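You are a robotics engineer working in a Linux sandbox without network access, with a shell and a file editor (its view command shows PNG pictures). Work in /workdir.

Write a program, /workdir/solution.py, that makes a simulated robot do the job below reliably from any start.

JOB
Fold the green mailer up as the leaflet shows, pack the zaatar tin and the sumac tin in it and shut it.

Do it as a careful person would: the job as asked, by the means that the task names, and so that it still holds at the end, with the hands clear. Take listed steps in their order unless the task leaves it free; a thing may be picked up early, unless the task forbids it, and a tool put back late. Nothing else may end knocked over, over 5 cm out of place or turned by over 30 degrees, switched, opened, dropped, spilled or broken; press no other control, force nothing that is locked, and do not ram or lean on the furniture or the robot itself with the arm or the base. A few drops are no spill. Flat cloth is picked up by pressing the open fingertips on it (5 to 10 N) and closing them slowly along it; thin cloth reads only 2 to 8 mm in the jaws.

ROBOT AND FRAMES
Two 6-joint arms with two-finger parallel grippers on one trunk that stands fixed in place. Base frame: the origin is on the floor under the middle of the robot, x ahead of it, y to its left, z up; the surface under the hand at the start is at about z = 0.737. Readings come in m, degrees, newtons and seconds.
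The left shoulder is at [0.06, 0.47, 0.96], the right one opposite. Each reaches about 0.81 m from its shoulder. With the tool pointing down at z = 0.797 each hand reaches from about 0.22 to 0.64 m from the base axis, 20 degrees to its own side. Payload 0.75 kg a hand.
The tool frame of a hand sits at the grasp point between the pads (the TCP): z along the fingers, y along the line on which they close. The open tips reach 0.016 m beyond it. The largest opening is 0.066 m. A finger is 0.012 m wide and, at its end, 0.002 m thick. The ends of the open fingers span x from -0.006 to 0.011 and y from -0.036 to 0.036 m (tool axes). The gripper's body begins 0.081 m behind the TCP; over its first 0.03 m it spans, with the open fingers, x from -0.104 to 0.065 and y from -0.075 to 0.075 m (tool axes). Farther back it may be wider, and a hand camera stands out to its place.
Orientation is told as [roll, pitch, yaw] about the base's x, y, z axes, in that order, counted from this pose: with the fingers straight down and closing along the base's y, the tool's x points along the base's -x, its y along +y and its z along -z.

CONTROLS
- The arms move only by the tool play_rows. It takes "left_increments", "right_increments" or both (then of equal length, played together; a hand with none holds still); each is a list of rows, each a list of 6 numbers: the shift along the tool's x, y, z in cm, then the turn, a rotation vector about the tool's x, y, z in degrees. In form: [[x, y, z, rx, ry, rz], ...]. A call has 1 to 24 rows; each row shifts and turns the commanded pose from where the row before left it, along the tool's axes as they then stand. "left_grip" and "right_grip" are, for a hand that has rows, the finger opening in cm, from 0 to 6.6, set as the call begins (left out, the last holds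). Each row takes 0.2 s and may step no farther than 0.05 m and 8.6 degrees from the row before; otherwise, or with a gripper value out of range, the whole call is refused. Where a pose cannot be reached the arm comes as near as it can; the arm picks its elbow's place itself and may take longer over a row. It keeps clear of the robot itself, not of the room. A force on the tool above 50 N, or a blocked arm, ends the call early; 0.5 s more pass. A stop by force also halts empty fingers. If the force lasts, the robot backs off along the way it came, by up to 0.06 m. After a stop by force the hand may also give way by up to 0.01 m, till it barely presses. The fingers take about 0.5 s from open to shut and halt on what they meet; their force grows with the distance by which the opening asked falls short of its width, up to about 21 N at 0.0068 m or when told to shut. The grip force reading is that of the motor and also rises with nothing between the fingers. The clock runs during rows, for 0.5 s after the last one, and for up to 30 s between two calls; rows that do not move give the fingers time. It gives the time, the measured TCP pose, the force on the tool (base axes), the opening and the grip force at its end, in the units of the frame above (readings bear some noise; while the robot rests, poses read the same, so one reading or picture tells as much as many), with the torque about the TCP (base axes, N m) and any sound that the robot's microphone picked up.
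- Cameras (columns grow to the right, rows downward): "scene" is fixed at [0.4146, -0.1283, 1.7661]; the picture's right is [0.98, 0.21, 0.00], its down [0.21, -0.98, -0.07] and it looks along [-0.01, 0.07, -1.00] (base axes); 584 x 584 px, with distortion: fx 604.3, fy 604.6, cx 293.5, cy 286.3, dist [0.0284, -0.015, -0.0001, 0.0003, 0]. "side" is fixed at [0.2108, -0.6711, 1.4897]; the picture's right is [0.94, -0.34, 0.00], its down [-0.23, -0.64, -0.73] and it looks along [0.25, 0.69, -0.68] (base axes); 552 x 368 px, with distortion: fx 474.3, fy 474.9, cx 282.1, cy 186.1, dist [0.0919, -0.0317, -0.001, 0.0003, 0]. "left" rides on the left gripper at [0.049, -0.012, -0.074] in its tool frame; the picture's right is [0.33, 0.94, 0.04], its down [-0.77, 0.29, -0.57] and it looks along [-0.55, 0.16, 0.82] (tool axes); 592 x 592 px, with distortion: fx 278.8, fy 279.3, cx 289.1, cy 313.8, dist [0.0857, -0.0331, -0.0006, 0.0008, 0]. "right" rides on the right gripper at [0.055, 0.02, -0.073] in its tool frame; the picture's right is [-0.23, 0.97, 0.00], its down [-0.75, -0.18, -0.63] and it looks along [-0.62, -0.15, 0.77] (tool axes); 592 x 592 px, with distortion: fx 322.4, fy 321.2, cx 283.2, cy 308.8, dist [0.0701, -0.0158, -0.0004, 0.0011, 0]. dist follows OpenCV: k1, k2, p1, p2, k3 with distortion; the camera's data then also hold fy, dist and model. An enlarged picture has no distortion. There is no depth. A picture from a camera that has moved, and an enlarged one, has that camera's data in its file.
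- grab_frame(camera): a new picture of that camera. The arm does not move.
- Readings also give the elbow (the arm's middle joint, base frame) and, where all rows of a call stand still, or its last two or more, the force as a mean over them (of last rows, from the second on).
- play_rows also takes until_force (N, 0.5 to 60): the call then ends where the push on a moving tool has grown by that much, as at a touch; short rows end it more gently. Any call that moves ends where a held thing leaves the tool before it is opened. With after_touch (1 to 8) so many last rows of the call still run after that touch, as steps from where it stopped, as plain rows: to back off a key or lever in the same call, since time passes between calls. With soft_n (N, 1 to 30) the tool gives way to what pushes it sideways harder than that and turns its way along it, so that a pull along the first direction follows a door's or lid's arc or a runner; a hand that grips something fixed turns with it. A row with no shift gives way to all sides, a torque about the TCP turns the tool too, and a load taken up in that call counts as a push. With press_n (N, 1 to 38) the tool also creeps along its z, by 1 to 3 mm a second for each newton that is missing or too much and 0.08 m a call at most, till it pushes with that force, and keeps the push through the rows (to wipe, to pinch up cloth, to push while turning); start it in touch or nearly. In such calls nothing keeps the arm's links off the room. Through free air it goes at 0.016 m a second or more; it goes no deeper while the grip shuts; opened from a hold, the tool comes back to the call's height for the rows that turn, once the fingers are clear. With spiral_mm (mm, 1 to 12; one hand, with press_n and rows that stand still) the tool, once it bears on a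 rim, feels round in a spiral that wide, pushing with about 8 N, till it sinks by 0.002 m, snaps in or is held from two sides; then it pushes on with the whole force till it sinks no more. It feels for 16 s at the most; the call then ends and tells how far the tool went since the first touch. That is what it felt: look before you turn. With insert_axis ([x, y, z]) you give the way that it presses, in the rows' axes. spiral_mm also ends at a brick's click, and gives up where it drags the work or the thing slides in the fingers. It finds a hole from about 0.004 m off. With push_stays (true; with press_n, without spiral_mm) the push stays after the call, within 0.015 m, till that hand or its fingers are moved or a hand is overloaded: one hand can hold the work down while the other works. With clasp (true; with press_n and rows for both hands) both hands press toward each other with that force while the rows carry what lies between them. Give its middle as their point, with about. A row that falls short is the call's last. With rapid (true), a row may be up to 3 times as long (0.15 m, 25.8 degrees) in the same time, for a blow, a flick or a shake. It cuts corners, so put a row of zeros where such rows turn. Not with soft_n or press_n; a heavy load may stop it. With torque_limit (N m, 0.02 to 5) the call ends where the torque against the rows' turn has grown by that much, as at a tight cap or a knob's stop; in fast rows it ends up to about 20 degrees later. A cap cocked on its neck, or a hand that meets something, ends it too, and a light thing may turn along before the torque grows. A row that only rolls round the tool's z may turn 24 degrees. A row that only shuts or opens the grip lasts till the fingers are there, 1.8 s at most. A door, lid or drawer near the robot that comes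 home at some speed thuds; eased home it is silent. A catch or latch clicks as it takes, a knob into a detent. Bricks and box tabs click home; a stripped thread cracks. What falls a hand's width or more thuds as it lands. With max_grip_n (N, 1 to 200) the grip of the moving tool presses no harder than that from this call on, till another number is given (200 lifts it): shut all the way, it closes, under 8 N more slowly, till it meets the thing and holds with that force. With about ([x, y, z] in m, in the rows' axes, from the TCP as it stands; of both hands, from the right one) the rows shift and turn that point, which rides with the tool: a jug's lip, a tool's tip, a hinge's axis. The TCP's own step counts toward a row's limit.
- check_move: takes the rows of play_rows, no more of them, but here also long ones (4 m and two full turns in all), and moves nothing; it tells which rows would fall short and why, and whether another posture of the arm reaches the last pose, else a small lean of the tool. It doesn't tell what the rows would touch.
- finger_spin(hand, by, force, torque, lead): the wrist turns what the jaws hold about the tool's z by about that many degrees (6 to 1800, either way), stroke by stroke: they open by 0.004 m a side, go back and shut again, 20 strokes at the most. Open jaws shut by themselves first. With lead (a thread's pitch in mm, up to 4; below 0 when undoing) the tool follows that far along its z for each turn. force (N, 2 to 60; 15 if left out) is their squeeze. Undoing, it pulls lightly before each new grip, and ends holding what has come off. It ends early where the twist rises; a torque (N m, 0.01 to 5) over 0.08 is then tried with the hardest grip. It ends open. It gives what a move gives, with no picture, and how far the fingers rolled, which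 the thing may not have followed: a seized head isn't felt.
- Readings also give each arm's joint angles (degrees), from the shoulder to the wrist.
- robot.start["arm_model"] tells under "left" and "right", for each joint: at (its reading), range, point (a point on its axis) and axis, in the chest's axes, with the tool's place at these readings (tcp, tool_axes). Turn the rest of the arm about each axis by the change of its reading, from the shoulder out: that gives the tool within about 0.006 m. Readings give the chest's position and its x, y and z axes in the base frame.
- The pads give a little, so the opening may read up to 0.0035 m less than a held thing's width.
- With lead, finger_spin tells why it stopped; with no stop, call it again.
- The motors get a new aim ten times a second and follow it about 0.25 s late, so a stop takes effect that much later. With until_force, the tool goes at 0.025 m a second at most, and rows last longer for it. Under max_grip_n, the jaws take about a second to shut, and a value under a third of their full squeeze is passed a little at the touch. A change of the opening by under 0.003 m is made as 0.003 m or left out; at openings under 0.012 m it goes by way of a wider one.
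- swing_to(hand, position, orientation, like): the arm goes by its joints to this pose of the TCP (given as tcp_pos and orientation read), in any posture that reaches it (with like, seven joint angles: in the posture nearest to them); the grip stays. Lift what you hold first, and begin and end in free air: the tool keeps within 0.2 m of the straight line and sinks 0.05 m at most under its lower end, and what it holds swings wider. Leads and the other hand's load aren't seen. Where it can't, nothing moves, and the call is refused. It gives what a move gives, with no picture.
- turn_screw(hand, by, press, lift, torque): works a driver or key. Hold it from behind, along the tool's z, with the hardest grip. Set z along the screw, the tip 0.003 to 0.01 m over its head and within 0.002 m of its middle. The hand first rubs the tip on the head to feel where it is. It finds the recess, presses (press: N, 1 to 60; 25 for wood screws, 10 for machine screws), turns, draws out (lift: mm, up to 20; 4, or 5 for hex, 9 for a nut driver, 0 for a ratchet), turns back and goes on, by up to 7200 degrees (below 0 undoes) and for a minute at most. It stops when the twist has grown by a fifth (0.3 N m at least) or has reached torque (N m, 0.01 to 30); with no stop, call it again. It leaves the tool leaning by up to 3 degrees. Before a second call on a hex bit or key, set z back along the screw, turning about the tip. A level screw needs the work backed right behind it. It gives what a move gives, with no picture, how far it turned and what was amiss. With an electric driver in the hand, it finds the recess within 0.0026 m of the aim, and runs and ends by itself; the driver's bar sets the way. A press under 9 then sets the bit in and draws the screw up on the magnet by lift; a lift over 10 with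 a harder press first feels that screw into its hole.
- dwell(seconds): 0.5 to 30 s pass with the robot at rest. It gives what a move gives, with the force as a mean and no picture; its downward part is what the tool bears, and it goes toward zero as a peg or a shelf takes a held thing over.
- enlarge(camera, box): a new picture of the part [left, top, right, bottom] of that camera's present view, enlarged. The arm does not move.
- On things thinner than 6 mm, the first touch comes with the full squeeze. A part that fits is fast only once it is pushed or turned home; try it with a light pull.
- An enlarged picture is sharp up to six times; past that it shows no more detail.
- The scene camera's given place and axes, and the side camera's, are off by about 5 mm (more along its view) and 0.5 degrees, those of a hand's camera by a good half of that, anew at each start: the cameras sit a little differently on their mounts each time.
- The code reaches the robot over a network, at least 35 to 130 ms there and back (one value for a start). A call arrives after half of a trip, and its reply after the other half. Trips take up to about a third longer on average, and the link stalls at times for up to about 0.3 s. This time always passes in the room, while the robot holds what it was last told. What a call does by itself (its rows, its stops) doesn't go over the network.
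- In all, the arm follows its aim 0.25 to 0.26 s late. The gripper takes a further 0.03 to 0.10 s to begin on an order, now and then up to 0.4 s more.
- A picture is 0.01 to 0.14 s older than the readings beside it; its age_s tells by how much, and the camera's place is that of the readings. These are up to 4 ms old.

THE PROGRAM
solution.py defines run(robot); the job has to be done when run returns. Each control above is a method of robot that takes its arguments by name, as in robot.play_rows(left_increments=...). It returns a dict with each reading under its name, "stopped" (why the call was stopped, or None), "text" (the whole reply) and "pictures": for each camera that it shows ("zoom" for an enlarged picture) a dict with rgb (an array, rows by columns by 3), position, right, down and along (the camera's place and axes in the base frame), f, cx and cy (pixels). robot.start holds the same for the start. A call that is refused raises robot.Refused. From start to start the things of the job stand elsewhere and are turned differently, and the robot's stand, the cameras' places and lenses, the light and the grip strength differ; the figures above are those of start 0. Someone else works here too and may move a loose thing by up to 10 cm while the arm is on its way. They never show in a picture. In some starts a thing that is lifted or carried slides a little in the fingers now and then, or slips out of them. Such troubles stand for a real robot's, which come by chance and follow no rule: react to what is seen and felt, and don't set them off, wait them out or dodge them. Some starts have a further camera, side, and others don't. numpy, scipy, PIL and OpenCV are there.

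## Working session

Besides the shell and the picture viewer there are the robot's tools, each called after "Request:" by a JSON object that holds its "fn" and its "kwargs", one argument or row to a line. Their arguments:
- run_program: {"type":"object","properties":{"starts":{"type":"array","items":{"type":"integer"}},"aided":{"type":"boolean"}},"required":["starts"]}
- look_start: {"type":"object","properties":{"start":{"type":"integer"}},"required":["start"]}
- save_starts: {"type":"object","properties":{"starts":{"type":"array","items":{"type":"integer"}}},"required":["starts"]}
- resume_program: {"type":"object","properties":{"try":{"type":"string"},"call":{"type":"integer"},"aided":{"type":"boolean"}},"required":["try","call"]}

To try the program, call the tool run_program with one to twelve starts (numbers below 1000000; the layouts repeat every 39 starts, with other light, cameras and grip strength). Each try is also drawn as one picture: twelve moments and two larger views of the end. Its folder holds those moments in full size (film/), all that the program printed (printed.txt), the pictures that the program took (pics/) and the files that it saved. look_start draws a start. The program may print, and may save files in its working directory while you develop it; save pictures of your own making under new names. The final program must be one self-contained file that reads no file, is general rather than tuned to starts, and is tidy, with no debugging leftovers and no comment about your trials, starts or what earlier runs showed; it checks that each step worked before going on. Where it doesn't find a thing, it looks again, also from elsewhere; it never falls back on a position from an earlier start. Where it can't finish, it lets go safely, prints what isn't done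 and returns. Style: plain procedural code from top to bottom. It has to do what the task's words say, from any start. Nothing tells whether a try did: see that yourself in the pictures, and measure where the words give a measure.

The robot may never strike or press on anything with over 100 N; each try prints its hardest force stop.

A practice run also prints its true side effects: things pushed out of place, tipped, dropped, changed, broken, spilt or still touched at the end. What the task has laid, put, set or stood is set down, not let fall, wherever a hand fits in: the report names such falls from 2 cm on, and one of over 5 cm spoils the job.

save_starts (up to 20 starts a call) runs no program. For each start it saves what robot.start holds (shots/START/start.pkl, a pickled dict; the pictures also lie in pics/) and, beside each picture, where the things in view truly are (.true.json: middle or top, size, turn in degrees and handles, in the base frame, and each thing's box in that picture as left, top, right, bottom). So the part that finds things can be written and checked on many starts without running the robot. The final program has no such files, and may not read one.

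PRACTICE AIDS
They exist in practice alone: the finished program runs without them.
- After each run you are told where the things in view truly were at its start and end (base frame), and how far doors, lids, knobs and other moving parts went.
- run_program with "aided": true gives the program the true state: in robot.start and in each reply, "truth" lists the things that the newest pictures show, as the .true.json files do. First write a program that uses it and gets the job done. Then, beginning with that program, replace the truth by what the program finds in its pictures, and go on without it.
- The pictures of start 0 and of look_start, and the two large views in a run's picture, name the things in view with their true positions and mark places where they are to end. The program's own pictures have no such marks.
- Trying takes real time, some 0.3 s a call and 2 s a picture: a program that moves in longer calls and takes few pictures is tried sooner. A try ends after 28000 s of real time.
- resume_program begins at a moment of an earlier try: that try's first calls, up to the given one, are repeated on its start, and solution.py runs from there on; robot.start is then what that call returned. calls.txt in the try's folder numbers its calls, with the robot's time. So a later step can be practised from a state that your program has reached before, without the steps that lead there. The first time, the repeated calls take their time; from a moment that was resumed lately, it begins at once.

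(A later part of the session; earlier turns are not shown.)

```bash
cd /workdir && cat src/c_eye.py
```

```text
# ---------------------------------------------------------------- seeing

def stated_pose(picture):
    U, _, V = np.linalg.svd(np.c_[picture["right"], picture["down"], picture["along"]])
    return pose(np.array(picture["position"]) * 1000, U @ V)


def project(picture, points, camera=None):
    """Pixels of points in the base frame."""
    camera = picture["pose"] if camera is None else camera
    seen = (np.asarray(points) - camera[:3, 3]) @ camera[:3, :3]
    return seen[..., :2] / np.maximum(seen[..., 2:], 1) * picture["f"] + (picture["cx"], picture["cy"])


def prepared(picture, camera):
    """The picture with its camera's pose, smoothed and freed of distortion."""
    f, cx, cy = picture["f"], picture["cx"], picture["cy"]
    lens, ideal = (np.array([[f, 0, cx], [0, fy, cy], [0, 0, 1]]) for fy in (picture.get("fy", f), f))
    maps = cv2.initUndistortRectifyMap(lens, np.array(picture.get("dist", [0.0] * 5)), None, ideal,
                                       picture["rgb"].shape[1::-1], cv2.CV_32F)
    smooth = cv2.GaussianBlur(picture["rgb"].astype(np.float32), (0, 0), 0.7)
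    return dict(picture, pose=camera, smooth=cv2.remap(smooth, *maps, cv2.INTER_LINEAR, borderValue=[np.nan] * 3))


def hand_picture(side):
    picture = S["robot"].grab_frame(camera=HAND[side])["pictures"][HAND[side]]
    picture.update(side=side, bracket=np.linalg.inv(read_pose(side)) @ stated_pose(picture))
    picture = prepared(picture, forward(side, joints(side)) @ picture["bracket"] @ twist(S["mount"][side]))
    picture["card"], picture["free"] = card_evidence(picture)
    return picture


def room_picture(name="scene", around=None):
    """A picture of a fixed camera, enlarged to the points around (base frame) if these are given."""
    if around is None:
        picture = S["cameras"][name] = S["robot"].grab_frame(camera=name)["pictures"][name]
    else:
        whole = S["cameras"][name]
        pixels = np.clip(project(whole, around, stated_pose(whole)), 0, whole["rgb"].shape[1::-1])
        box = [int(v) for v in (*pixels.min(0), *pixels.max(0))]
        picture = S["robot"].enlarge(camera=name, box=box)["pictures"]["zoom"]
    return prepared(picture, S["mount"].get(name, pose()) @ stated_pose(picture))


def colours(picture, pixels):
    """The colours at these pixels; NaN outside the picture."""
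    where = [pixels[..., 1], pixels[..., 0]]
    return np.stack([map_coordinates(picture["smooth"][..., i], where, order=1, cval=np.nan) for i in range(3)], -1)


def greenness(rgb):
    return (rgb[..., 1] - rgb[..., 0]) / (rgb[..., 1] + rgb[..., 0] + 20)


def top_view(picture, height, xs, ys):
    """The picture laid on a level plane: rows follow xs, columns ys (base frame)."""
    x, y = np.meshgrid(xs, ys, indexing="ij")
    return colours(picture, project(picture, np.stack([x, y, np.full(x.shape, height)], -1)))


def corners(name, angles):
    outline = np.array(PANELS[name][3])
    return apply(panel(name, angles), np.c_[outline, np.zeros(len(outline))])


def rim_points(name, spacing=4):
    """Points along a panel's edges and the edges' directions there, in the panel's frame."""
    outline = np.array([(x, y, 0) for x, y in PANELS[name][3]])
    points, directions = [], []
    for a, b in zip(outline, np.roll(outline, -1, 0)):
        count = int(np.linalg.norm(b - a) / spacing)
        points += [a + (b - a) * (i + 0.5) / count for i in range(count)]
        directions += [(b - a) / np.linalg.norm(b - a)] * count
    return np.array(points), np.array(directions)


def match_outline(picture, camera, box, angles, radius):
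    """Seeks the mailer's outline within radius pixels of where the model has it.

    Gives the model's points (mailer's frame), the pixels found for them and the outline's normals there.
    """
    mask = np.zeros(picture["rgb"].shape[:2], np.uint8)
    points, normals = [], []
    for name in PANELS:
        rim, directions = rim_points(name)
        T = panel(name, angles)
        faces = [apply(T, rim + (0, 0, z)) for z in (-CARD / 2, CARD / 2)]
        low, high = (project(picture, apply(box, face), camera) for face in faces)
        middle, ahead, inward = (project(picture, apply(box @ T, rim + d), camera)
                                 for d in (0, directions, np.cross((0, 0, 1), directions)))
        normal = (ahead - middle)[:, ::-1] * (1, -1)
        normal *= (np.sign(((middle - inward) * normal).sum(1)) / (np.linalg.norm(normal, axis=1) + 1e-9))[:, None]
        points.append(np.where(((high - low) * normal).sum(1)[:, None] > 0, faces[1], faces[0]))
        normals.append(normal)
        cv2.fillPoly(mask, [np.clip(middle, -3000, 3000).round().astype(np.int32)], 1)
    points, normals = np.vstack(points), np.vstack(normals)
    pixels = project(picture, apply(box, points), camera)
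    free = sum(map_coordinates(mask, (pixels + normals * d).T[::-1], order=0, cval=1) for d in (2, 5, 9)) == 0
    points, normals, pixels = points[free], normals[free], pixels[free]

    steps = np.arange(-radius - 5, radius + 5.1, 0.5)
    rgb = colours(picture, pixels[:, None] + normals[:, None] * steps[:, None])
    red, green = rgb[..., 0], greenness(rgb)
    plausible = (green[:, :-20] > 0.07) & (green[:, 16:-4] < green[:, :-20] - 0.06) & (green[:, 16:-4] < 0.06)
    rise = np.nan_to_num(np.where(plausible, red[:, 12:-8] - red[:, 8:-12], 0))
    near_peak = abs(np.arange(rise.shape[1]) - rise.argmax(1)[:, None]) <= 4
    weight = np.maximum(rise - 0.5 * rise.max(1)[:, None], 0) * near_peak
    found = pixels + normals * (weight @ steps[10:-10] / (weight.sum(1) + 1e-9))[:, None]
    good = rise.max(1) > 6
    return points[good], found[good], normals[good]


def fit_camera(picture, box, radii):
    """The camera's pose that fits the flat blank, the information matrix of that fit and its good points."""
    camera = picture["pose"]
    for radius in radii:
        points, found, normals = match_outline(picture, camera, box, {}, radius)
        points = apply(box, points)

        def misses(x):
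            return np.r_[((project(picture, points, camera @ twist(x)) - found) * normals).sum(1), x * radius / 100]

        fit = least_squares(misses, np.zeros(6), loss="cauchy", f_scale=max(0.5, radius / 5), max_nfev=15)
        camera = camera @ twist(fit.x)
    return camera, fit.jac.T @ fit.jac, (abs(fit.fun) < 1).sum()


def level(x):
    return pose(x[:3], rot("z", x[3]))


def fit_box(pictures, box, angles, radii=(16, 8, 4, 3)):
    """The mailer's place on the table that fits these pictures, and the number of good points."""
    for radius in radii:
        matches = [(picture, *match_outline(picture, picture["pose"], box, angles, radius)) for picture in pictures]

        def misses(x):
            T = box @ level((x[0], x[1], 0, x[2]))
            return np.concatenate([((project(picture, apply(T, points)) - found) * normals).sum(1)
                                   for picture, points, found, normals in matches] + [x / 5])

        fit = least_squares(misses, np.zeros(3), loss="cauchy", f_scale=max(0.7, radius / 5))
        box = box @ level((fit.x[0], fit.x[1], 0, fit.x[2]))
    return box, (abs(fit.fun) < 1.5).sum()


def seek_blank(picture, height):
    """The best match of the flat blank's shape among the green in a picture, and its score (1 is perfect)."""
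    cell, half = 5, 64
    xs, ys = np.arange(-200, 950, cell), np.arange(-900, 700, cell)
    green = np.nan_to_num(np.clip((greenness(top_view(picture, height, xs, ys)) - 0.08) / 0.05, -1, 1))
    best = (-1, None)
    for turn in range(-90, 91, 3):
        shape = np.zeros((2 * half + 1,) * 2, np.float32)
        for name in PANELS:
            outline = (corners(name, {}) @ rot("z", turn).T)[:, 1::-1] / cell + half
            cv2.fillPoly(shape, [outline.round().astype(np.int32)], 1)
        template = 2 * shape - cv2.dilate(shape, np.ones((11, 11)))
        _, score, _, (j, i) = cv2.minMaxLoc(cv2.matchTemplate(green.astype(np.float32), template, cv2.TM_CCORR))
        if score / abs(template).sum() > best[0]:
            best = (score / abs(template).sum(), level((xs[i + half], ys[j + half], height, turn)))
    return fit_box([picture], best[1], {}, (8, 4, 3))[0], best[0]


def solve_calibration(views):
    """Finds the joints' offsets, the hand cameras' seats and the blank's place from views of the blank."""
    box = S["box"]

    def camera(view, offsets, mount):
        return forward(view["side"], view["joints"] + offsets) @ view["bracket"] @ twist(mount)

    for view in views:
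        plain = camera(view, 0, np.zeros(6))
        slack = np.array([difference(plain, camera(view, d, np.zeros(6))) for d in np.eye(6) * 0.08])
        view["whiten"] = np.linalg.inv(np.linalg.cholesky(slack.T @ slack + 2 * np.linalg.inv(view["information"])))

    def misses(x):
        placed, own = box @ level(x[24:]), {1: x[:12], -1: x[12:24]}
        return np.concatenate([view["whiten"] @ difference(placed @ view["seen"], camera(view, *own[view["side"]].reshape(2, 6)))
                               for view in views] + [x / ([1, 1, 1, 2, 2, 3, 3, 3, 3, 0.4, 0.4, 0.4] * 2 + [30] * 4)])

    fit = least_squares(misses, np.zeros(28), loss="soft_l1", f_scale=2)
    for side, own in ((1, fit.x[:12]), (-1, fit.x[12:24])):
        S["offsets"][side], S["mount"][side] = own.reshape(2, 6)
        S["aim"][side] = forward(side, joints(side))
    S["box"] = box @ level(fit.x[24:])
    return np.median(abs(fit.fun))


def ring_middle(picture, near):
    """The middle of a label's white ring close to near (base frame), or None if there is no such ring."""
    xs, ys = (near[i] + np.arange(-40, 40.1, 0.5) for i in (0, 1))
    pale = np.nan_to_num(np.log(top_view(picture, near[2], xs, ys).min(2) + 30), nan=4.5)
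    slope = np.gradient(cv2.GaussianBlur(pale, (0, 0), 1))
    slope = (slope / (np.hypot(*slope) + 0.03)).astype(np.float32)
    spokes, best = np.mgrid[-60:61, -60:61].astype(np.float32) / 2, (0.3, None)
    for radius in np.arange(17, 27, 0.5):
        ring = abs(np.hypot(*spokes) - radius) < 0.5
        fit = sum(cv2.matchTemplate(slope[k], spokes[k] * ring, cv2.TM_CCORR) for k in (0, 1))
        _, peak, _, (j, i) = cv2.minMaxLoc(fit / ring.sum() / radius)
        if peak > best[0]:
            best = (peak, np.array([xs[i + 60], ys[j + 60], near[2]]))
    return best[1]


def seek_tin(picture, name, near, reach):
    """The middle of a tin's top within reach of near (base frame), or None if it does not show."""
    cell = 2
    xs, ys = (near[i] + np.arange(-reach - 44, reach + 45, cell) for i in (0, 1))
    rgb = top_view(picture, near[2], xs, ys)
    tint = -greenness(rgb) if name == "sumac" else np.minimum(greenness(rgb), greenness(rgb[..., ::-1]) - 0.08)
    tint = np.nan_to_num(tint).astype(np.float32)
    x, y = np.mgrid[-22:23, -22:23] * cell
    out, quarter = np.hypot(x, y), (x > 0) + 2 * (y > 0)

    def means(region):
        return [cv2.filter2D(tint, -1, (region & (quarter == i)) / (region & (quarter == i)).sum()) for i in range(4)]

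    score = np.min(means((out > 9) & (out < 22)), 0) - np.sort(means((out > 34) & (out < 44)), 0)[2]
    for _ in range(4):
        _, peak, _, (j, i) = cv2.minMaxLoc(score)
        middle = ring_middle(picture, (xs[i], ys[j], near[2])) if peak > (0.12 if name == "sumac" else 0.04) else None
        if middle is not None:
            return middle
        cv2.circle(score, (j, i), 15, 0, -1)
    return None


def seek_board(picture, covered):
    """The board that lies under these points (base frame): its pose, half its length and width, and a score."""
    span = np.arange(-165, 166)
    grid = np.stack(np.meshgrid(span, span[70:-70], 0, indexing="ij"), -1)[:, :, 0]
    best = (None, None, -1)
    for turn in np.arange(-90, 90, 1.5):
        frame = level((*np.mean(covered, 0), turn))
        margins = apply(np.linalg.inv(frame), covered).max(0) + 12
        rgb = colours(picture, project(picture, apply(frame, grid)))
        rgb = np.where((greenness(rgb) < 0.06)[..., None], np.log(rgb + 20), np.nan)
        sides = []
        for axis, band, sizes in ((0, rgb[:, 65:-65], (185, 240)), (1, rgb[95:-95], (95, 126))):
            change = np.clip(np.nan_to_num(np.gradient(band, axis=axis)), -0.03, 0.03)
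            edge = np.linalg.norm(change.mean(1 - axis), axis=1) / 0.052
            at = np.arange(len(edge)) - len(edge) // 2
            size = at - at[:, None]
            allowed = (size > sizes[0]) & (size < sizes[1]) & (at > margins[axis]) & (at[:, None] < -margins[axis])
            _, sharp, _, (j, i) = cv2.minMaxLoc(np.outer(edge, edge) * allowed)
            sides.append(((at[i] + at[j]) / 2, size[i, j] / 2, sharp))
        middle, half, sharp = np.transpose(sides)
        if sharp.prod() ** 0.25 > best[2]:
            best = (frame @ pose((*middle, 0)), half, sharp.prod() ** 0.25)
    return best


def hands_mask(picture):
    """Marks where the fingers and the other hand may hide things."""
    mask = np.zeros(picture["rgb"].shape[:2], np.uint8)
    for side in HAND:
        gap = opening(side) / 2
        # Each part tapers from one section (x from, x to, y from, y to, z) to another.
        parts = [((-8, 8, g * (gap - 2), g * (gap + 4), 2), (-28, 26, g * (gap - 2), g * (gap + 24), -66)) for g in HAND]
        if side != picture["side"]:
            parts += [((-28, 26, -gap - 24, gap + 24, -60), (-38, 34, -78, 78, -88)),
                      ((-38, 34, -78, 78, -84), (-38, 34, -78, 78, -116)),
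                      ((-70, 68, -34, 34, -76), (-115, 40, -34, 34, -105)),
                      ((-115, 68, -34, 34, -100), (-115, 40, -34, 34, -155)),
                      ((-40, 40, -40, 40, -110), (-40, 40, -40, 40, -250))]
        for part in parts:
            points = [(x, y, cut[4]) for cut in np.linspace(*part, 12) for x in cut[:2] for y in cut[2:4]]
            points = apply(S["box"] @ here(side), points)
            points = points[apply(np.linalg.inv(picture["pose"]), points)[:, 2] > 8]
            if len(points):
                cv2.fillConvexPoly(mask, cv2.convexHull(project(picture, points).round().astype(np.int32)), 1)
    return mask


def card_evidence(picture):
    """How much of each pixel shows the green face of the card, and where that can be told."""
    green = greenness(picture["smooth"])
    green, free = np.nan_to_num(green), (hands_mask(picture) == 0) & np.isfinite(green)
    card, rest = np.median(np.r_[green[free & (green > 0.11)], 0.2]), np.median(np.r_[green[free & (green < 0.08)], 0])
    return np.clip(0.5 + (green - 0.5 * card - 0.3 * rest) / (0.6 * card), 0, 1).astype(np.float32), free


def card_model():
    """Points along the cut edges, with their panels and directions, and a raster of each panel."""
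    frames, rasters = panels({}), np.zeros((len(PANELS), 256, 256), np.uint8)
    for raster, name in zip(rasters, PANELS):
        cv2.fillPoly(raster, [np.round(np.add(PANELS[name][3], 128)).astype(np.int32)], 1)
    rims = []
    for i, name in enumerate(PANELS):
        for point, direction in zip(*rim_points(name, 2)):
            joined = [other for other in PANELS if name in (other, PANELS[other][0])]
            if all(abs(apply(np.linalg.inv(frames[other]) @ frames[name], point)[0]) > 0.5 for other in joined):
                rims.append((i, (*point, 1), direction))
    return *map(np.array, zip(*rims)), rasters


def drawn(picture, box, angles):
    """The green that the mailer, placed and folded so, would show in a picture: its faces, but not its cut edges."""
    owner, points, directions, rasters = S["model"]
    frames = box @ np.array([*panels(angles).values()][1:])
    covered = np.zeros(picture["rgb"].shape[:2], np.uint8)
    for T, (*_, outline) in zip(frames, PANELS.values()):
        pixels = project(picture, apply(T, [(x, y, z) for x, y in outline for z in (-1.2, 1.2)]))
        cv2.fillConvexPoly(covered, cv2.convexHull((np.clip(pixels, -3000, 3000) * 16).astype(np.int32)), 1, shift=4)

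    points = (frames[owner] @ points[..., None])[:, :3, 0]
    outward = np.cross((frames[owner, :3, :3] @ directions[..., None])[..., 0], frames[owner, :3, 2])
    eye = picture["pose"][:3, 3]
    depth = np.maximum((points - eye) @ picture["pose"][:3, 2], 60)
    area = 2 * CARD * ((eye - points) * outward).sum(1) * picture["f"] ** 2 / depth**3
    points, area = (points + outward * 0.5)[area > 0], area[area > 0]
    local = (np.vstack([eye, points]) - frames[:, None, :3, 3]) @ frames[:, :3, :3]
    part = local[:, :1, 2] / (local[:, :1, 2] - local[:, 1:, 2] + 1e-9)
    hit = np.clip(local[:, :1] + (local[:, 1:] - local[:, :1]) * part[..., None] + 128.5, 0, 255).astype(int)
    hidden = (rasters[np.arange(len(frames))[:, None], hit[..., 1], hit[..., 0]] & (part > 0) & (part < 0.985)).any(0)
    pixels, green = project(picture, points).round().astype(int), covered.astype(np.float32)
    shown = ~hidden & ((pixels >= 0) & (pixels < green.shape[::-1])).all(1)
    np.subtract.at(green, (pixels[shown, 1], pixels[shown, 0]), area[shown])
    return green


def fit_mailer(pictures, loose):
    """Fits the mailer's place and all its creases to the pictures; the loose creases may stand anywhere."""
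    names = list(PANELS)[1:]
    known = np.array([S["angles"].get(name, 0) for name in names])
    # The unknowns: the creases' changes, the mailer's shift and turn, and a small shift of each camera.
    slack = [0.1 if name in S["locked"] else 25 if name in loose and name[0] != "top" else 2 for name in names]
    slack = np.r_[slack, 4, 4, 2, [0.7] * 2 * len(pictures)]
    unit = dict(zip(names, np.eye(len(slack))))

    def state(x):
        return S["box"] @ level(np.insert(x[len(names):], 2, 0)), dict(zip(names, known + x[:len(names)]))

    def misses(x, blur=2):
        (box, angles), parts = state(x), [x / slack]
        for picture, slip in zip(pictures, x[len(names) + 3:].reshape(-1, 2)):
            miss = (drawn(picture, shifted(box, *picture["pose"][:3, :2] @ slip), angles) - picture["card"]) * picture["free"]
            for _ in range(blur):
                miss = cv2.pyrDown(miss) * 2
            parts.append(miss.ravel() / 2)
        return np.concatenate(parts)

    def best(candidates, blur=2):
        return min(candidates, key=lambda x: (misses(x, blur) ** 2).sum())

    def refined(x, blur):
        slopes = np.array([misses(x + d, blur) - misses(x - d, blur) for d in np.eye(len(x))]) / 2
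        step = np.linalg.solve(slopes @ slopes.T, slopes @ misses(x, blur))
        return best([x - part * step for part in (0, 0.5, 1, 2, 4)], blur)

    x = np.zeros(len(slack))
    for blurs in ((3, 3), (3, 2, 2, 2)):
        for name in loose:
            turns, bends = np.arange(0, 112, 3), [0]
            if name[0] == "outer":
                turns, bends = turns[:32:2], [unit["inner", name[1]] * a for a in range(-60, 61, 12)]
            x = best([x] + [x + unit[name] * (a - state(x)[1][name]) + bend for a in turns for bend in bends])
        for blur in blurs:
            x = refined(x, blur)
    S["box"], S["angles"] = state(x)
    return (misses(x) ** 2).sum()
```

```bash
cd /workdir && cat src/d_job.py src/f_shut.py
```

```text
# ---------------------------------------------------------------- getting ready

def parked(side):
    return np.linalg.inv(S["box"]) @ mirrored(tool((330, 380, 960), 0, 0, -30), side)


def from_shoulder(side, point, least=8, spin=None, height=110):
    """A pose with the tips at point (mailer's frame) that leans no more than it must to be reached from that height."""
    toward = apply(np.linalg.inv(S["box"]), shoulder(side)) - point
    toward = np.degrees(np.arctan2(toward[1], toward[0]))
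    for lean in sorted(range(-24, 45, 4), key=lambda lean: abs(lean - least)):
        T = tool(point, lean, toward, toward + 180 if spin is None else spin)
        if all(in_reach(side, S["box"] @ shifted(near, out * cos(toward), out * sin(toward), z))
               for near, z in ((T, -25), (T, 100), (back_off(T, height), 0)) for out in (-15, 15)):
            return T
    raise Failed(f"the {HAND[side]} arm does not reach")


def look_down(point, height, spin=None):
    """A picture of the left hand's camera with the tips that high over a point (base frame)."""
    point = apply(np.linalg.inv(S["box"]), point)
    move({1: back_off(from_shoulder(1, point + (0, 0, 30), 0, spin, height - 30), height - 30)}, 45, {1: 66}, rest=2)
    return hand_picture(1)


def find_tin(name):
    """Looks for a tin where it was last seen, then in the whole room, then from other places; ends close over it."""
    height = S["table"] + BOARD + TIN
    for place in (S["tins"].get(name), "scene", (380, 150), (330, 320), (400, 0), (500, 250)):
        if isinstance(place, str):
            found = seek_tin(room_picture(place), name, (380, 150, height), 300)
        elif place is not None:
            found = seek_tin(look_down((*place[:2], height), 160), name, (*place[:2], height), 180)
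        if place is not None and found is not None:
            found = seek_tin(look_down(found, 70), name, (*found[:2], height), 130)
            if found is not None:
                S["tins"][name] = found
                return found
    raise Failed(f"the {name} tin is not to be seen")


def find_board(ends):
    """The board's pose and half sizes, given two points that lie along it, and the picture it was found in."""
    along = np.degrees(np.arctan2(*(ends[1] - ends[0])[1::-1]))
    for height, turn in ((170, 0), (210, 30), (210, -30)):
        picture = look_down(np.mean(ends, 0), height, (along + 50) % 180 - 140 + turn)
        tins = [seek_tin(picture, name, top, 40) for name, top in S["tins"].items()]
        if all(top is not None for top in tins):
            board, half, score = seek_board(picture, [(*end[:2], S["table"] + BOARD) for end in tins or ends])
            log('board',board[:2,3],round(heading(board)),half*2,round(score,2))  # DEV
            if score > 0.5:
                # The close looks at the tins tell better where things lie than a look from this high.
                error = np.mean(tins, 0) - np.mean(ends, 0) if tins else np.zeros(3)
                return pose(-error) @ board, half
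    raise Failed("the board is not to be seen")


def press_and_slide(paths, newtons, gap=0):
    """The fingertips come down at the beginning of these paths and draw along what lies there."""
    move({side: shifted(path[0], z=110) for side, path in paths.items()}, 45, dict.fromkeys(paths, gap), rest=0)
    move({side: shifted(path[0], z=25) for side, path in paths.items()}, rest=0)
    found = touch_down({side: shifted(path[0], z=4) for side, path in paths.items()}, min(22, 2 * newtons))
    slide({side: [pose((found[side] - path[0])[:3, 3]) @ T for T in path] for side, path in paths.items()}, newtons)
    show('slid', paths)  # DEV
    lift_off(paths, 110)


def feel_table(x, y):
    """Feels for the table at this place and notes its height. Tells whether it is there."""
    T = from_shoulder(1, np.array([x, y, S["table"]]))
    move({1: [shifted(T, z=110), shifted(T, z=28)]}, 35, {1: 0})
    heights = []
    for z in range(24, -28, -2):
        move({1: shifted(T, z=z)}, rest=0)
        heights.append(here(1)[2, 3])
        there = len(heights) > 2 and heights[-3] - heights[-1] < 1.3
        if there:
            S["table"] = heights[-1]
            break
    log('table',np.round(heights[-4:],1),there)  # DEV
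    lift_off([1], 110)
    return there


def clear_board(limit):
    """Slides the board, with the tins on it, to the left till it lies beyond y = limit or as far as the table goes.

    Gives the y up to which the table is then free.
    """
    for _ in range(4):
        tins = np.array([find_tin(name) for name in TINS])
        board, half = find_board(tins)
        S["board"], middle = board, (board[:3, 3] + tins.mean(0)) / 2
        way = np.array([np.clip(middle[0], 330, 430) - middle[0], limit + 10 - board[1, 3] + abs(board[1, :2]) @ half, 0])
        while "board home" not in S and way[1] > 100 and not feel_table(*(middle + way + (0, 50, 0))[:2]):
            limit, way[1] = limit - 25, way[1] - 25
        S.setdefault("board home", (board, half))
        if way[1] < 12:
            return limit
        spots = np.mgrid[-120:121:4, -60:61:4, :1].reshape(3, -1).T
        margin = (half - abs(spots[:, :2])).min(1)
        spots = apply(board, spots)
        room = np.minimum(margin, np.linalg.norm(spots[:, None, :2] - tins[:, :2], axis=2).min(1) - 40)
        spot = spots[np.argmax(np.minimum(room, 18) - abs(spots[:, 0] - middle[0]) / 15 - np.maximum(spots[:, 1] - middle[1], 0) / 3)]
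        press_and_slide({1: [from_shoulder(1, spot + way * part) for part in np.linspace(0, 1, 6)]}, 20)
    raise Failed("the board does not slide aside")


def find_blank():
    move({side: parked(side) for side in HAND}, 45)
    for name in ("scene", "side", "scene"):
        if name in S["robot"].start["pictures"]:
            box, score = seek_blank(room_picture(name), S["table"] + CARD / 2)
            log('blank',box[:2,3],round(heading(box)),round(score,2))  # DEV
            if score > 0.5:
                return box
    raise Failed("the mailer is not to be seen")


def drag_blank(goal):
    """The hands press on flat parts of the blank and slide it to goal (base frame), or one of them toward it."""
    way = difference(S["box"], goal)

    def path(side, spots, way):
        for x, y in spots:
            points = [apply(twist(way * part), (x, y * side, CARD / 2)) for part in np.linspace(0, 1, 6)]
            placed = apply(S["box"], points)
            if placed[:, 0].min() > 285 and np.linalg.norm((placed - shoulder(side))[:, :2], axis=1).max() < 660:
                return [from_shoulder(side, point) for point in points]
        return None

    paths = {side: path(side, ((0, 150), (30, 180), (85, 110), (175, 80)), way) for side in HAND}
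    if not all(paths.values()):
        side, way = (1 if S["box"][1, 3] > 0 else -1), way * (0.7, 0.7, 0, 0, 0, 0)
        paths = {side: path(side, ((85, 0), (170, 0)), way)}
    if not all(paths.values()):
        raise Failed("the blank is out of reach")
    press_and_slide(paths, 12)
    S["box"] = S["box"] @ twist(way)


def close_to(goal, shift, turn):
    way = difference(S["box"], goal)
    return np.linalg.norm(way[:2]) < shift and abs(way[5]) < turn


def make_room():
    """Brings the blank to where both hands reach all of it."""
    for side in HAND:
        swing(side, parked(side))
    free = clear_board(min(-35, find_blank()[1, 3] + 245) + 238)
    goal = level((295, free - 238, S["table"] + CARD / 2, 0))
    for _ in range(5):
        S["box"] = find_blank()
        if close_to(goal, 14, 4):
            return
        drag_blank(goal)
    raise Failed("the blank does not slide to its place")


def calibrate():
    """Each hand looks at the flat blank in many postures; from that the arms and cameras are trued."""
    views = []
    for side in HAND:
        for lean, toward, spin in ((15, 120, -58), (35, 90, -100), (25, 90, -155), (5, 120, -188), (20, 180, -130),
                                   (20, -90, -90), (20, -90, 0), (5, 120, 72), (35, 90, 90), (40, 90, 0)):
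            T = tool((35, 115 if toward < 0 else 50, 0), lean, toward, spin) @ pose((20, 0, -170))
            move({side: mirrored(T, side)}, 45, grip={side: 66}, rest=2)
            picture = hand_picture(side)
            camera, information, count = fit_camera(picture, S["box"], (45, 30, 20, 12, 6, 3, 3))
            S.setdefault('dbg',[]).append((picture,S['moving'][side].copy(),count,side,camera))  # DEV
            if count > 50:
                views.append(dict(side=side, joints=inverse(side, read_pose(side)), bracket=picture["bracket"],
                                  seen=np.linalg.inv(S["box"]) @ camera, information=information))
                views[-1]['moving']=S['moving'][side].copy()  # DEV
        move({side: parked(side)}, 45)
    check(all(sum(view["side"] == side for view in views) > 6 for side in HAND), "the blank is not seen well")
    misfit = solve_calibration(views)
    log('cal',round(misfit,2),len(views),min(d[2] for d in S['dbg']),S['offsets'],S['mount']);S['views']=views;S.pop('dbg')  # DEV
    check(misfit < 2, "the views of the blank do not agree")


# ---------------------------------------------------------------- packing and shutting

def carry(side, goal):
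    """The hand that holds the mailer slides it to goal (base frame)."""
    way = difference(S["box"], goal)
    move({side: [twist(way * part) @ aimed(side) for part in np.linspace(0, 1, 5)]}, 12, force={side: (0, 0, -2)})
    S["box"] = goal


def pack_tin(name, across):
    """Takes a tin from where it stands and sets it down in the mailer, that far left of the middle."""
    depth = 17
    place = tool((8, across, CARD / 2 + TIN - depth), 15, 180, 180)
    top = apply(np.linalg.inv(S["box"]), find_tin(name))
    other = apply(np.linalg.inv(S["box"]), S["tins"][TINS[name == TINS[0]]])

    def grasp(turn):
        return level((*top, turn)) @ pose((2, 0, -depth), place[:3, :3])

    def ease(turn):
        T = grasp(turn)
        fingers = apply(T, [(x, y, -12) for x in (-10, 10) for y in (-40, 40)])
        room = min(np.linalg.norm((fingers - other)[:, :2], axis=1).min() - 29,
                   apply(S["box"] @ T, (-107, 0, -120))[0] - 200, 20)
        return room - abs(turn - 60) / 20 - 100 * (not all(in_reach(1, S["box"] @ shifted(T, z=z)) for z in (-10, 90)))

    pick = grasp(max(range(0, 281, 10), key=ease))
    work(1, [shifted(pick, z=70), shifted(pick, z=28)], 35, 66, rest=0)
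    work(1, pick, 5)
    show('at', [1])  # DEV
    work(1, pick, grip=0, rest=3)
    show(('grip', opening(1)), [1])  # DEV
    over = [shifted(pick, z=70), shifted(place, -25, 150 - across, 85), shifted(place, -20, 0, 80), shifted(place, -4, 0, 30)]
    work(1, over, 20)
    show(('over', opening(1)), [1])  # DEV
    work(1, shifted(place, z=8), 6, rest=0)
    down = touch_down({1: shifted(place, z=2)}, 8)[1]
    show(('down', opening(1)), [1])  # DEV
    work(1, down, grip=min(66, opening(1) + 9), rest=3)
    work(1, [back_off(down, 25), back_off(down, 110)], 12, rest=0)
    S["tins"][name] = apply(S["box"], (6, across, CARD / 2 + TIN))


def fold_wings():
    """Both hands fold the wings in, and lower the lid till the side walls keep them.

    The right hand keeps its wing pinched and carries the lid; the left one makes room and only leans a pad on its wing.
    """
    name, angles = ("wing", 1), dict(S["angles"])

    def at(side, wing, lid=angles["lid"], rise=None, gap=CARD):
        hinge, slant = crease(name, {**angles, "lid": lid}), -62 if side > 0 else -78
        return mirrored(pad(hinge, wing, (28, -82, -CARD / 2), rise or wing, slant, gap) @ pose((6, 0, 0)), side)

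    def leaning(lid):
        return shifted(at(1, 98, rise=42, gap=22), *(at(1, 98, lid) - at(1, 98))[:3, 3])

    start = {side: angles["wing", side] for side in HAND}
    for distances, step, grip, rest in (((90, 35), 35, 24, 0), ((0,), 8, 24, 1), ((0,), 8, 0, 4)):
        move({side: [back_off(at(side, start[side]), d) for d in distances] for side in HAND},
             step, dict.fromkeys(HAND, grip), rest=rest)
    zshow(('pinch', opening(1), opening(-1)), 0)  # DEV
    for left, right in ((45, 35), (102, 35), (58, 58), (46, 98)):
        goal = {1: left, -1: right}
        move({side: [at(side, a) for a in np.linspace(start[side], goal[side], 7)[1:]] for side in HAND},
             force=dict.fromkeys(HAND, (0, 0, -4)), rest=0)
        start = goal
    zshow((left, right), 0)  # DEV
    move({1: leaning(angles["lid"]), -1: at(-1, 98)}, 6, {1: 22}, {1: (0, -3, -1), -1: (0, 0, -8)})
    zshow('fork', 0)  # DEV
    lids = np.linspace(angles["lid"], 36, 9)
    move({1: [leaning(lid) for lid in lids], -1: [at(-1, 98, lid) for lid in lids]}, 6, force={1: (0, -3, -1), -1: (-1, 0, -9)})
    zshow(36, 0)  # DEV
    work(1, [shifted(leaning(36), y=8), shifted(back_off(leaning(36), 20), y=25), shifted(on_lid(50), 0, 110, 40)], 15, rest=0)
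    last = at(-1, 90, 50)
    move({-1: [at(-1, 92, 43), last]}, 6, force={-1: (0, 0, -6)}, rest=0)
    work(1, [shifted(on_lid(50), 10, 0, 30), on_lid(48)], 15, 0, rest=0)
    work(1, on_lid(50), force=(-1, 0, -4))
    move({-1: last}, grip={-1: 16}, rest=2)
    zshow('open', 0)  # DEV
    move({-1: [back_off(last, 26), shifted(back_off(last, 26), y=-45), shifted(last, 0, -100, 60)]}, 12, rest=0)
    work(1, [on_lid(lid) for lid in (56, 62, 68)], 8, force=(0, 0, -7))
    zshow('down', 1)  # DEV
    work(1, [on_lid(lid) for lid in (62, 56, 52)], 8, force=(0, 0, -2))


def on_lid(lid):
    return tool(apply(panel("lid", {"back": 90, "lid": lid}), (70, 35, -CARD)), 20, 90, 90)


def bend_tuck():
    """While the left hand bears on the lid, the right one takes the tuck flap by its side and twists it round its crease."""
    angles = look(-1, {"lid": 52, ("wing", 1): 88, ("wing", -1): 88})

    def at(tuck):
        return pinching("tuck", tuck, (32, 65), 80, -1, angles)

    def twist_through(tucks, shares):
        move({1: [on_lid(52)] * len(tucks), -1: [mirrored(at(tuck), -1) for tuck in tucks]},
             force={1: [(0, 0, -2 - 4 * share) for share in shares], -1: [(0, 0, 4 * share) for share in shares]})

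    work(-1, [back_off(at(angles["tuck"]), distance) for distance in (80, 30)], 35, 26, rest=0)
    pinch(-1, at(angles["tuck"]))
    twist_through(np.linspace(angles["tuck"], 104, 12), np.minimum(np.arange(12) / 2, 1))
    zshow('twisted', 0)  # DEV
    twist_through(np.linspace(104, 52, 6), np.linspace(1, 0, 6))
    work(-1, at(52), grip=16, rest=2)
    work(-1, [back_off(at(52), 30), shifted(back_off(at(52), 70), z=50)], 15, rest=0)
    work(1, [shifted(on_lid(52), 5, 0, 20), shifted(on_lid(52), 20, 80, 60)], 15, rest=0)


def shut_lid():
    """The right hand backs the mailer. One left finger leads the tuck flap inside the front wall, the other presses the lid."""
    angles, gap = dict(S["angles"]), 45
    backing = tool((63, 16, 46), 56, 68, -112)

    def astride(lid, tuck):
        return pad(crease("tuck", {**angles, "lid": lid}), tuck, (34, -6, -CARD / 2), -33, 14, -gap)

    def follow(path, newtons, down):
        push = np.array([(-cos(lid + tuck), 0, -sin(lid + tuck)) for lid, tuck in path]) * np.reshape(newtons, (-1, 1))
        move({1: [astride(*both) for both in path], -1: [mirrored(backing, -1)] * len(path)}, 4,
             force={1: push - (0, 0, down), -1: push * (-0.8, 0, 0)})

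    start, bent = (angles["lid"], angles["tuck"]), (55, 120)
    work(-1, [shifted(backing, 10, 60, 90), shifted(backing, 10, 0, 30)], 35, 0, rest=0)
    work(-1, [shifted(backing, 10), backing], 8)
    work(1, [shifted(astride(*start), 0, 60, 50), shifted(astride(*start), z=20)], 35, gap, rest=0)
    zshow('backed', 0)  # DEV
    follow(np.linspace(start, bent, 12), np.minimum(np.arange(12) * 0.7, 5), 0)
    zshow('bent', 0)  # DEV
    follow(np.linspace(bent, (72, 114), 4)[1:], 4, 6)
    zshow('low', 0)  # DEV
    follow([(72, 114)], 4, 6 + np.clip((here(1) - aimed(1))[2, 3], 0, 8))
    zshow('in', 0)  # DEV

    def pressing(lid):
        point = apply(panel("lid", {**angles, "lid": lid}), (80, -6, -CARD / 2))
        return pad(pose(point), 0, (0, 0, 0), np.interp(lid, (72, 78, 90), (118, 92, 84)), 14, gap)

    move({1: [pressing(lid) for lid in (74, 78, 84, 90)], -1: [mirrored(backing, -1)] * 4}, 3, force={1: (0, 0, -8)})
    work(1, pressing(90), force=(0, 0, -18))
    zshow('home', 1)  # DEV
    work(-1, [shifted(backing, 10), shifted(backing, 10, 0, 30), shifted(backing, 10, 90, 80)], 20, rest=0)
    lift_off([1], 100)
```

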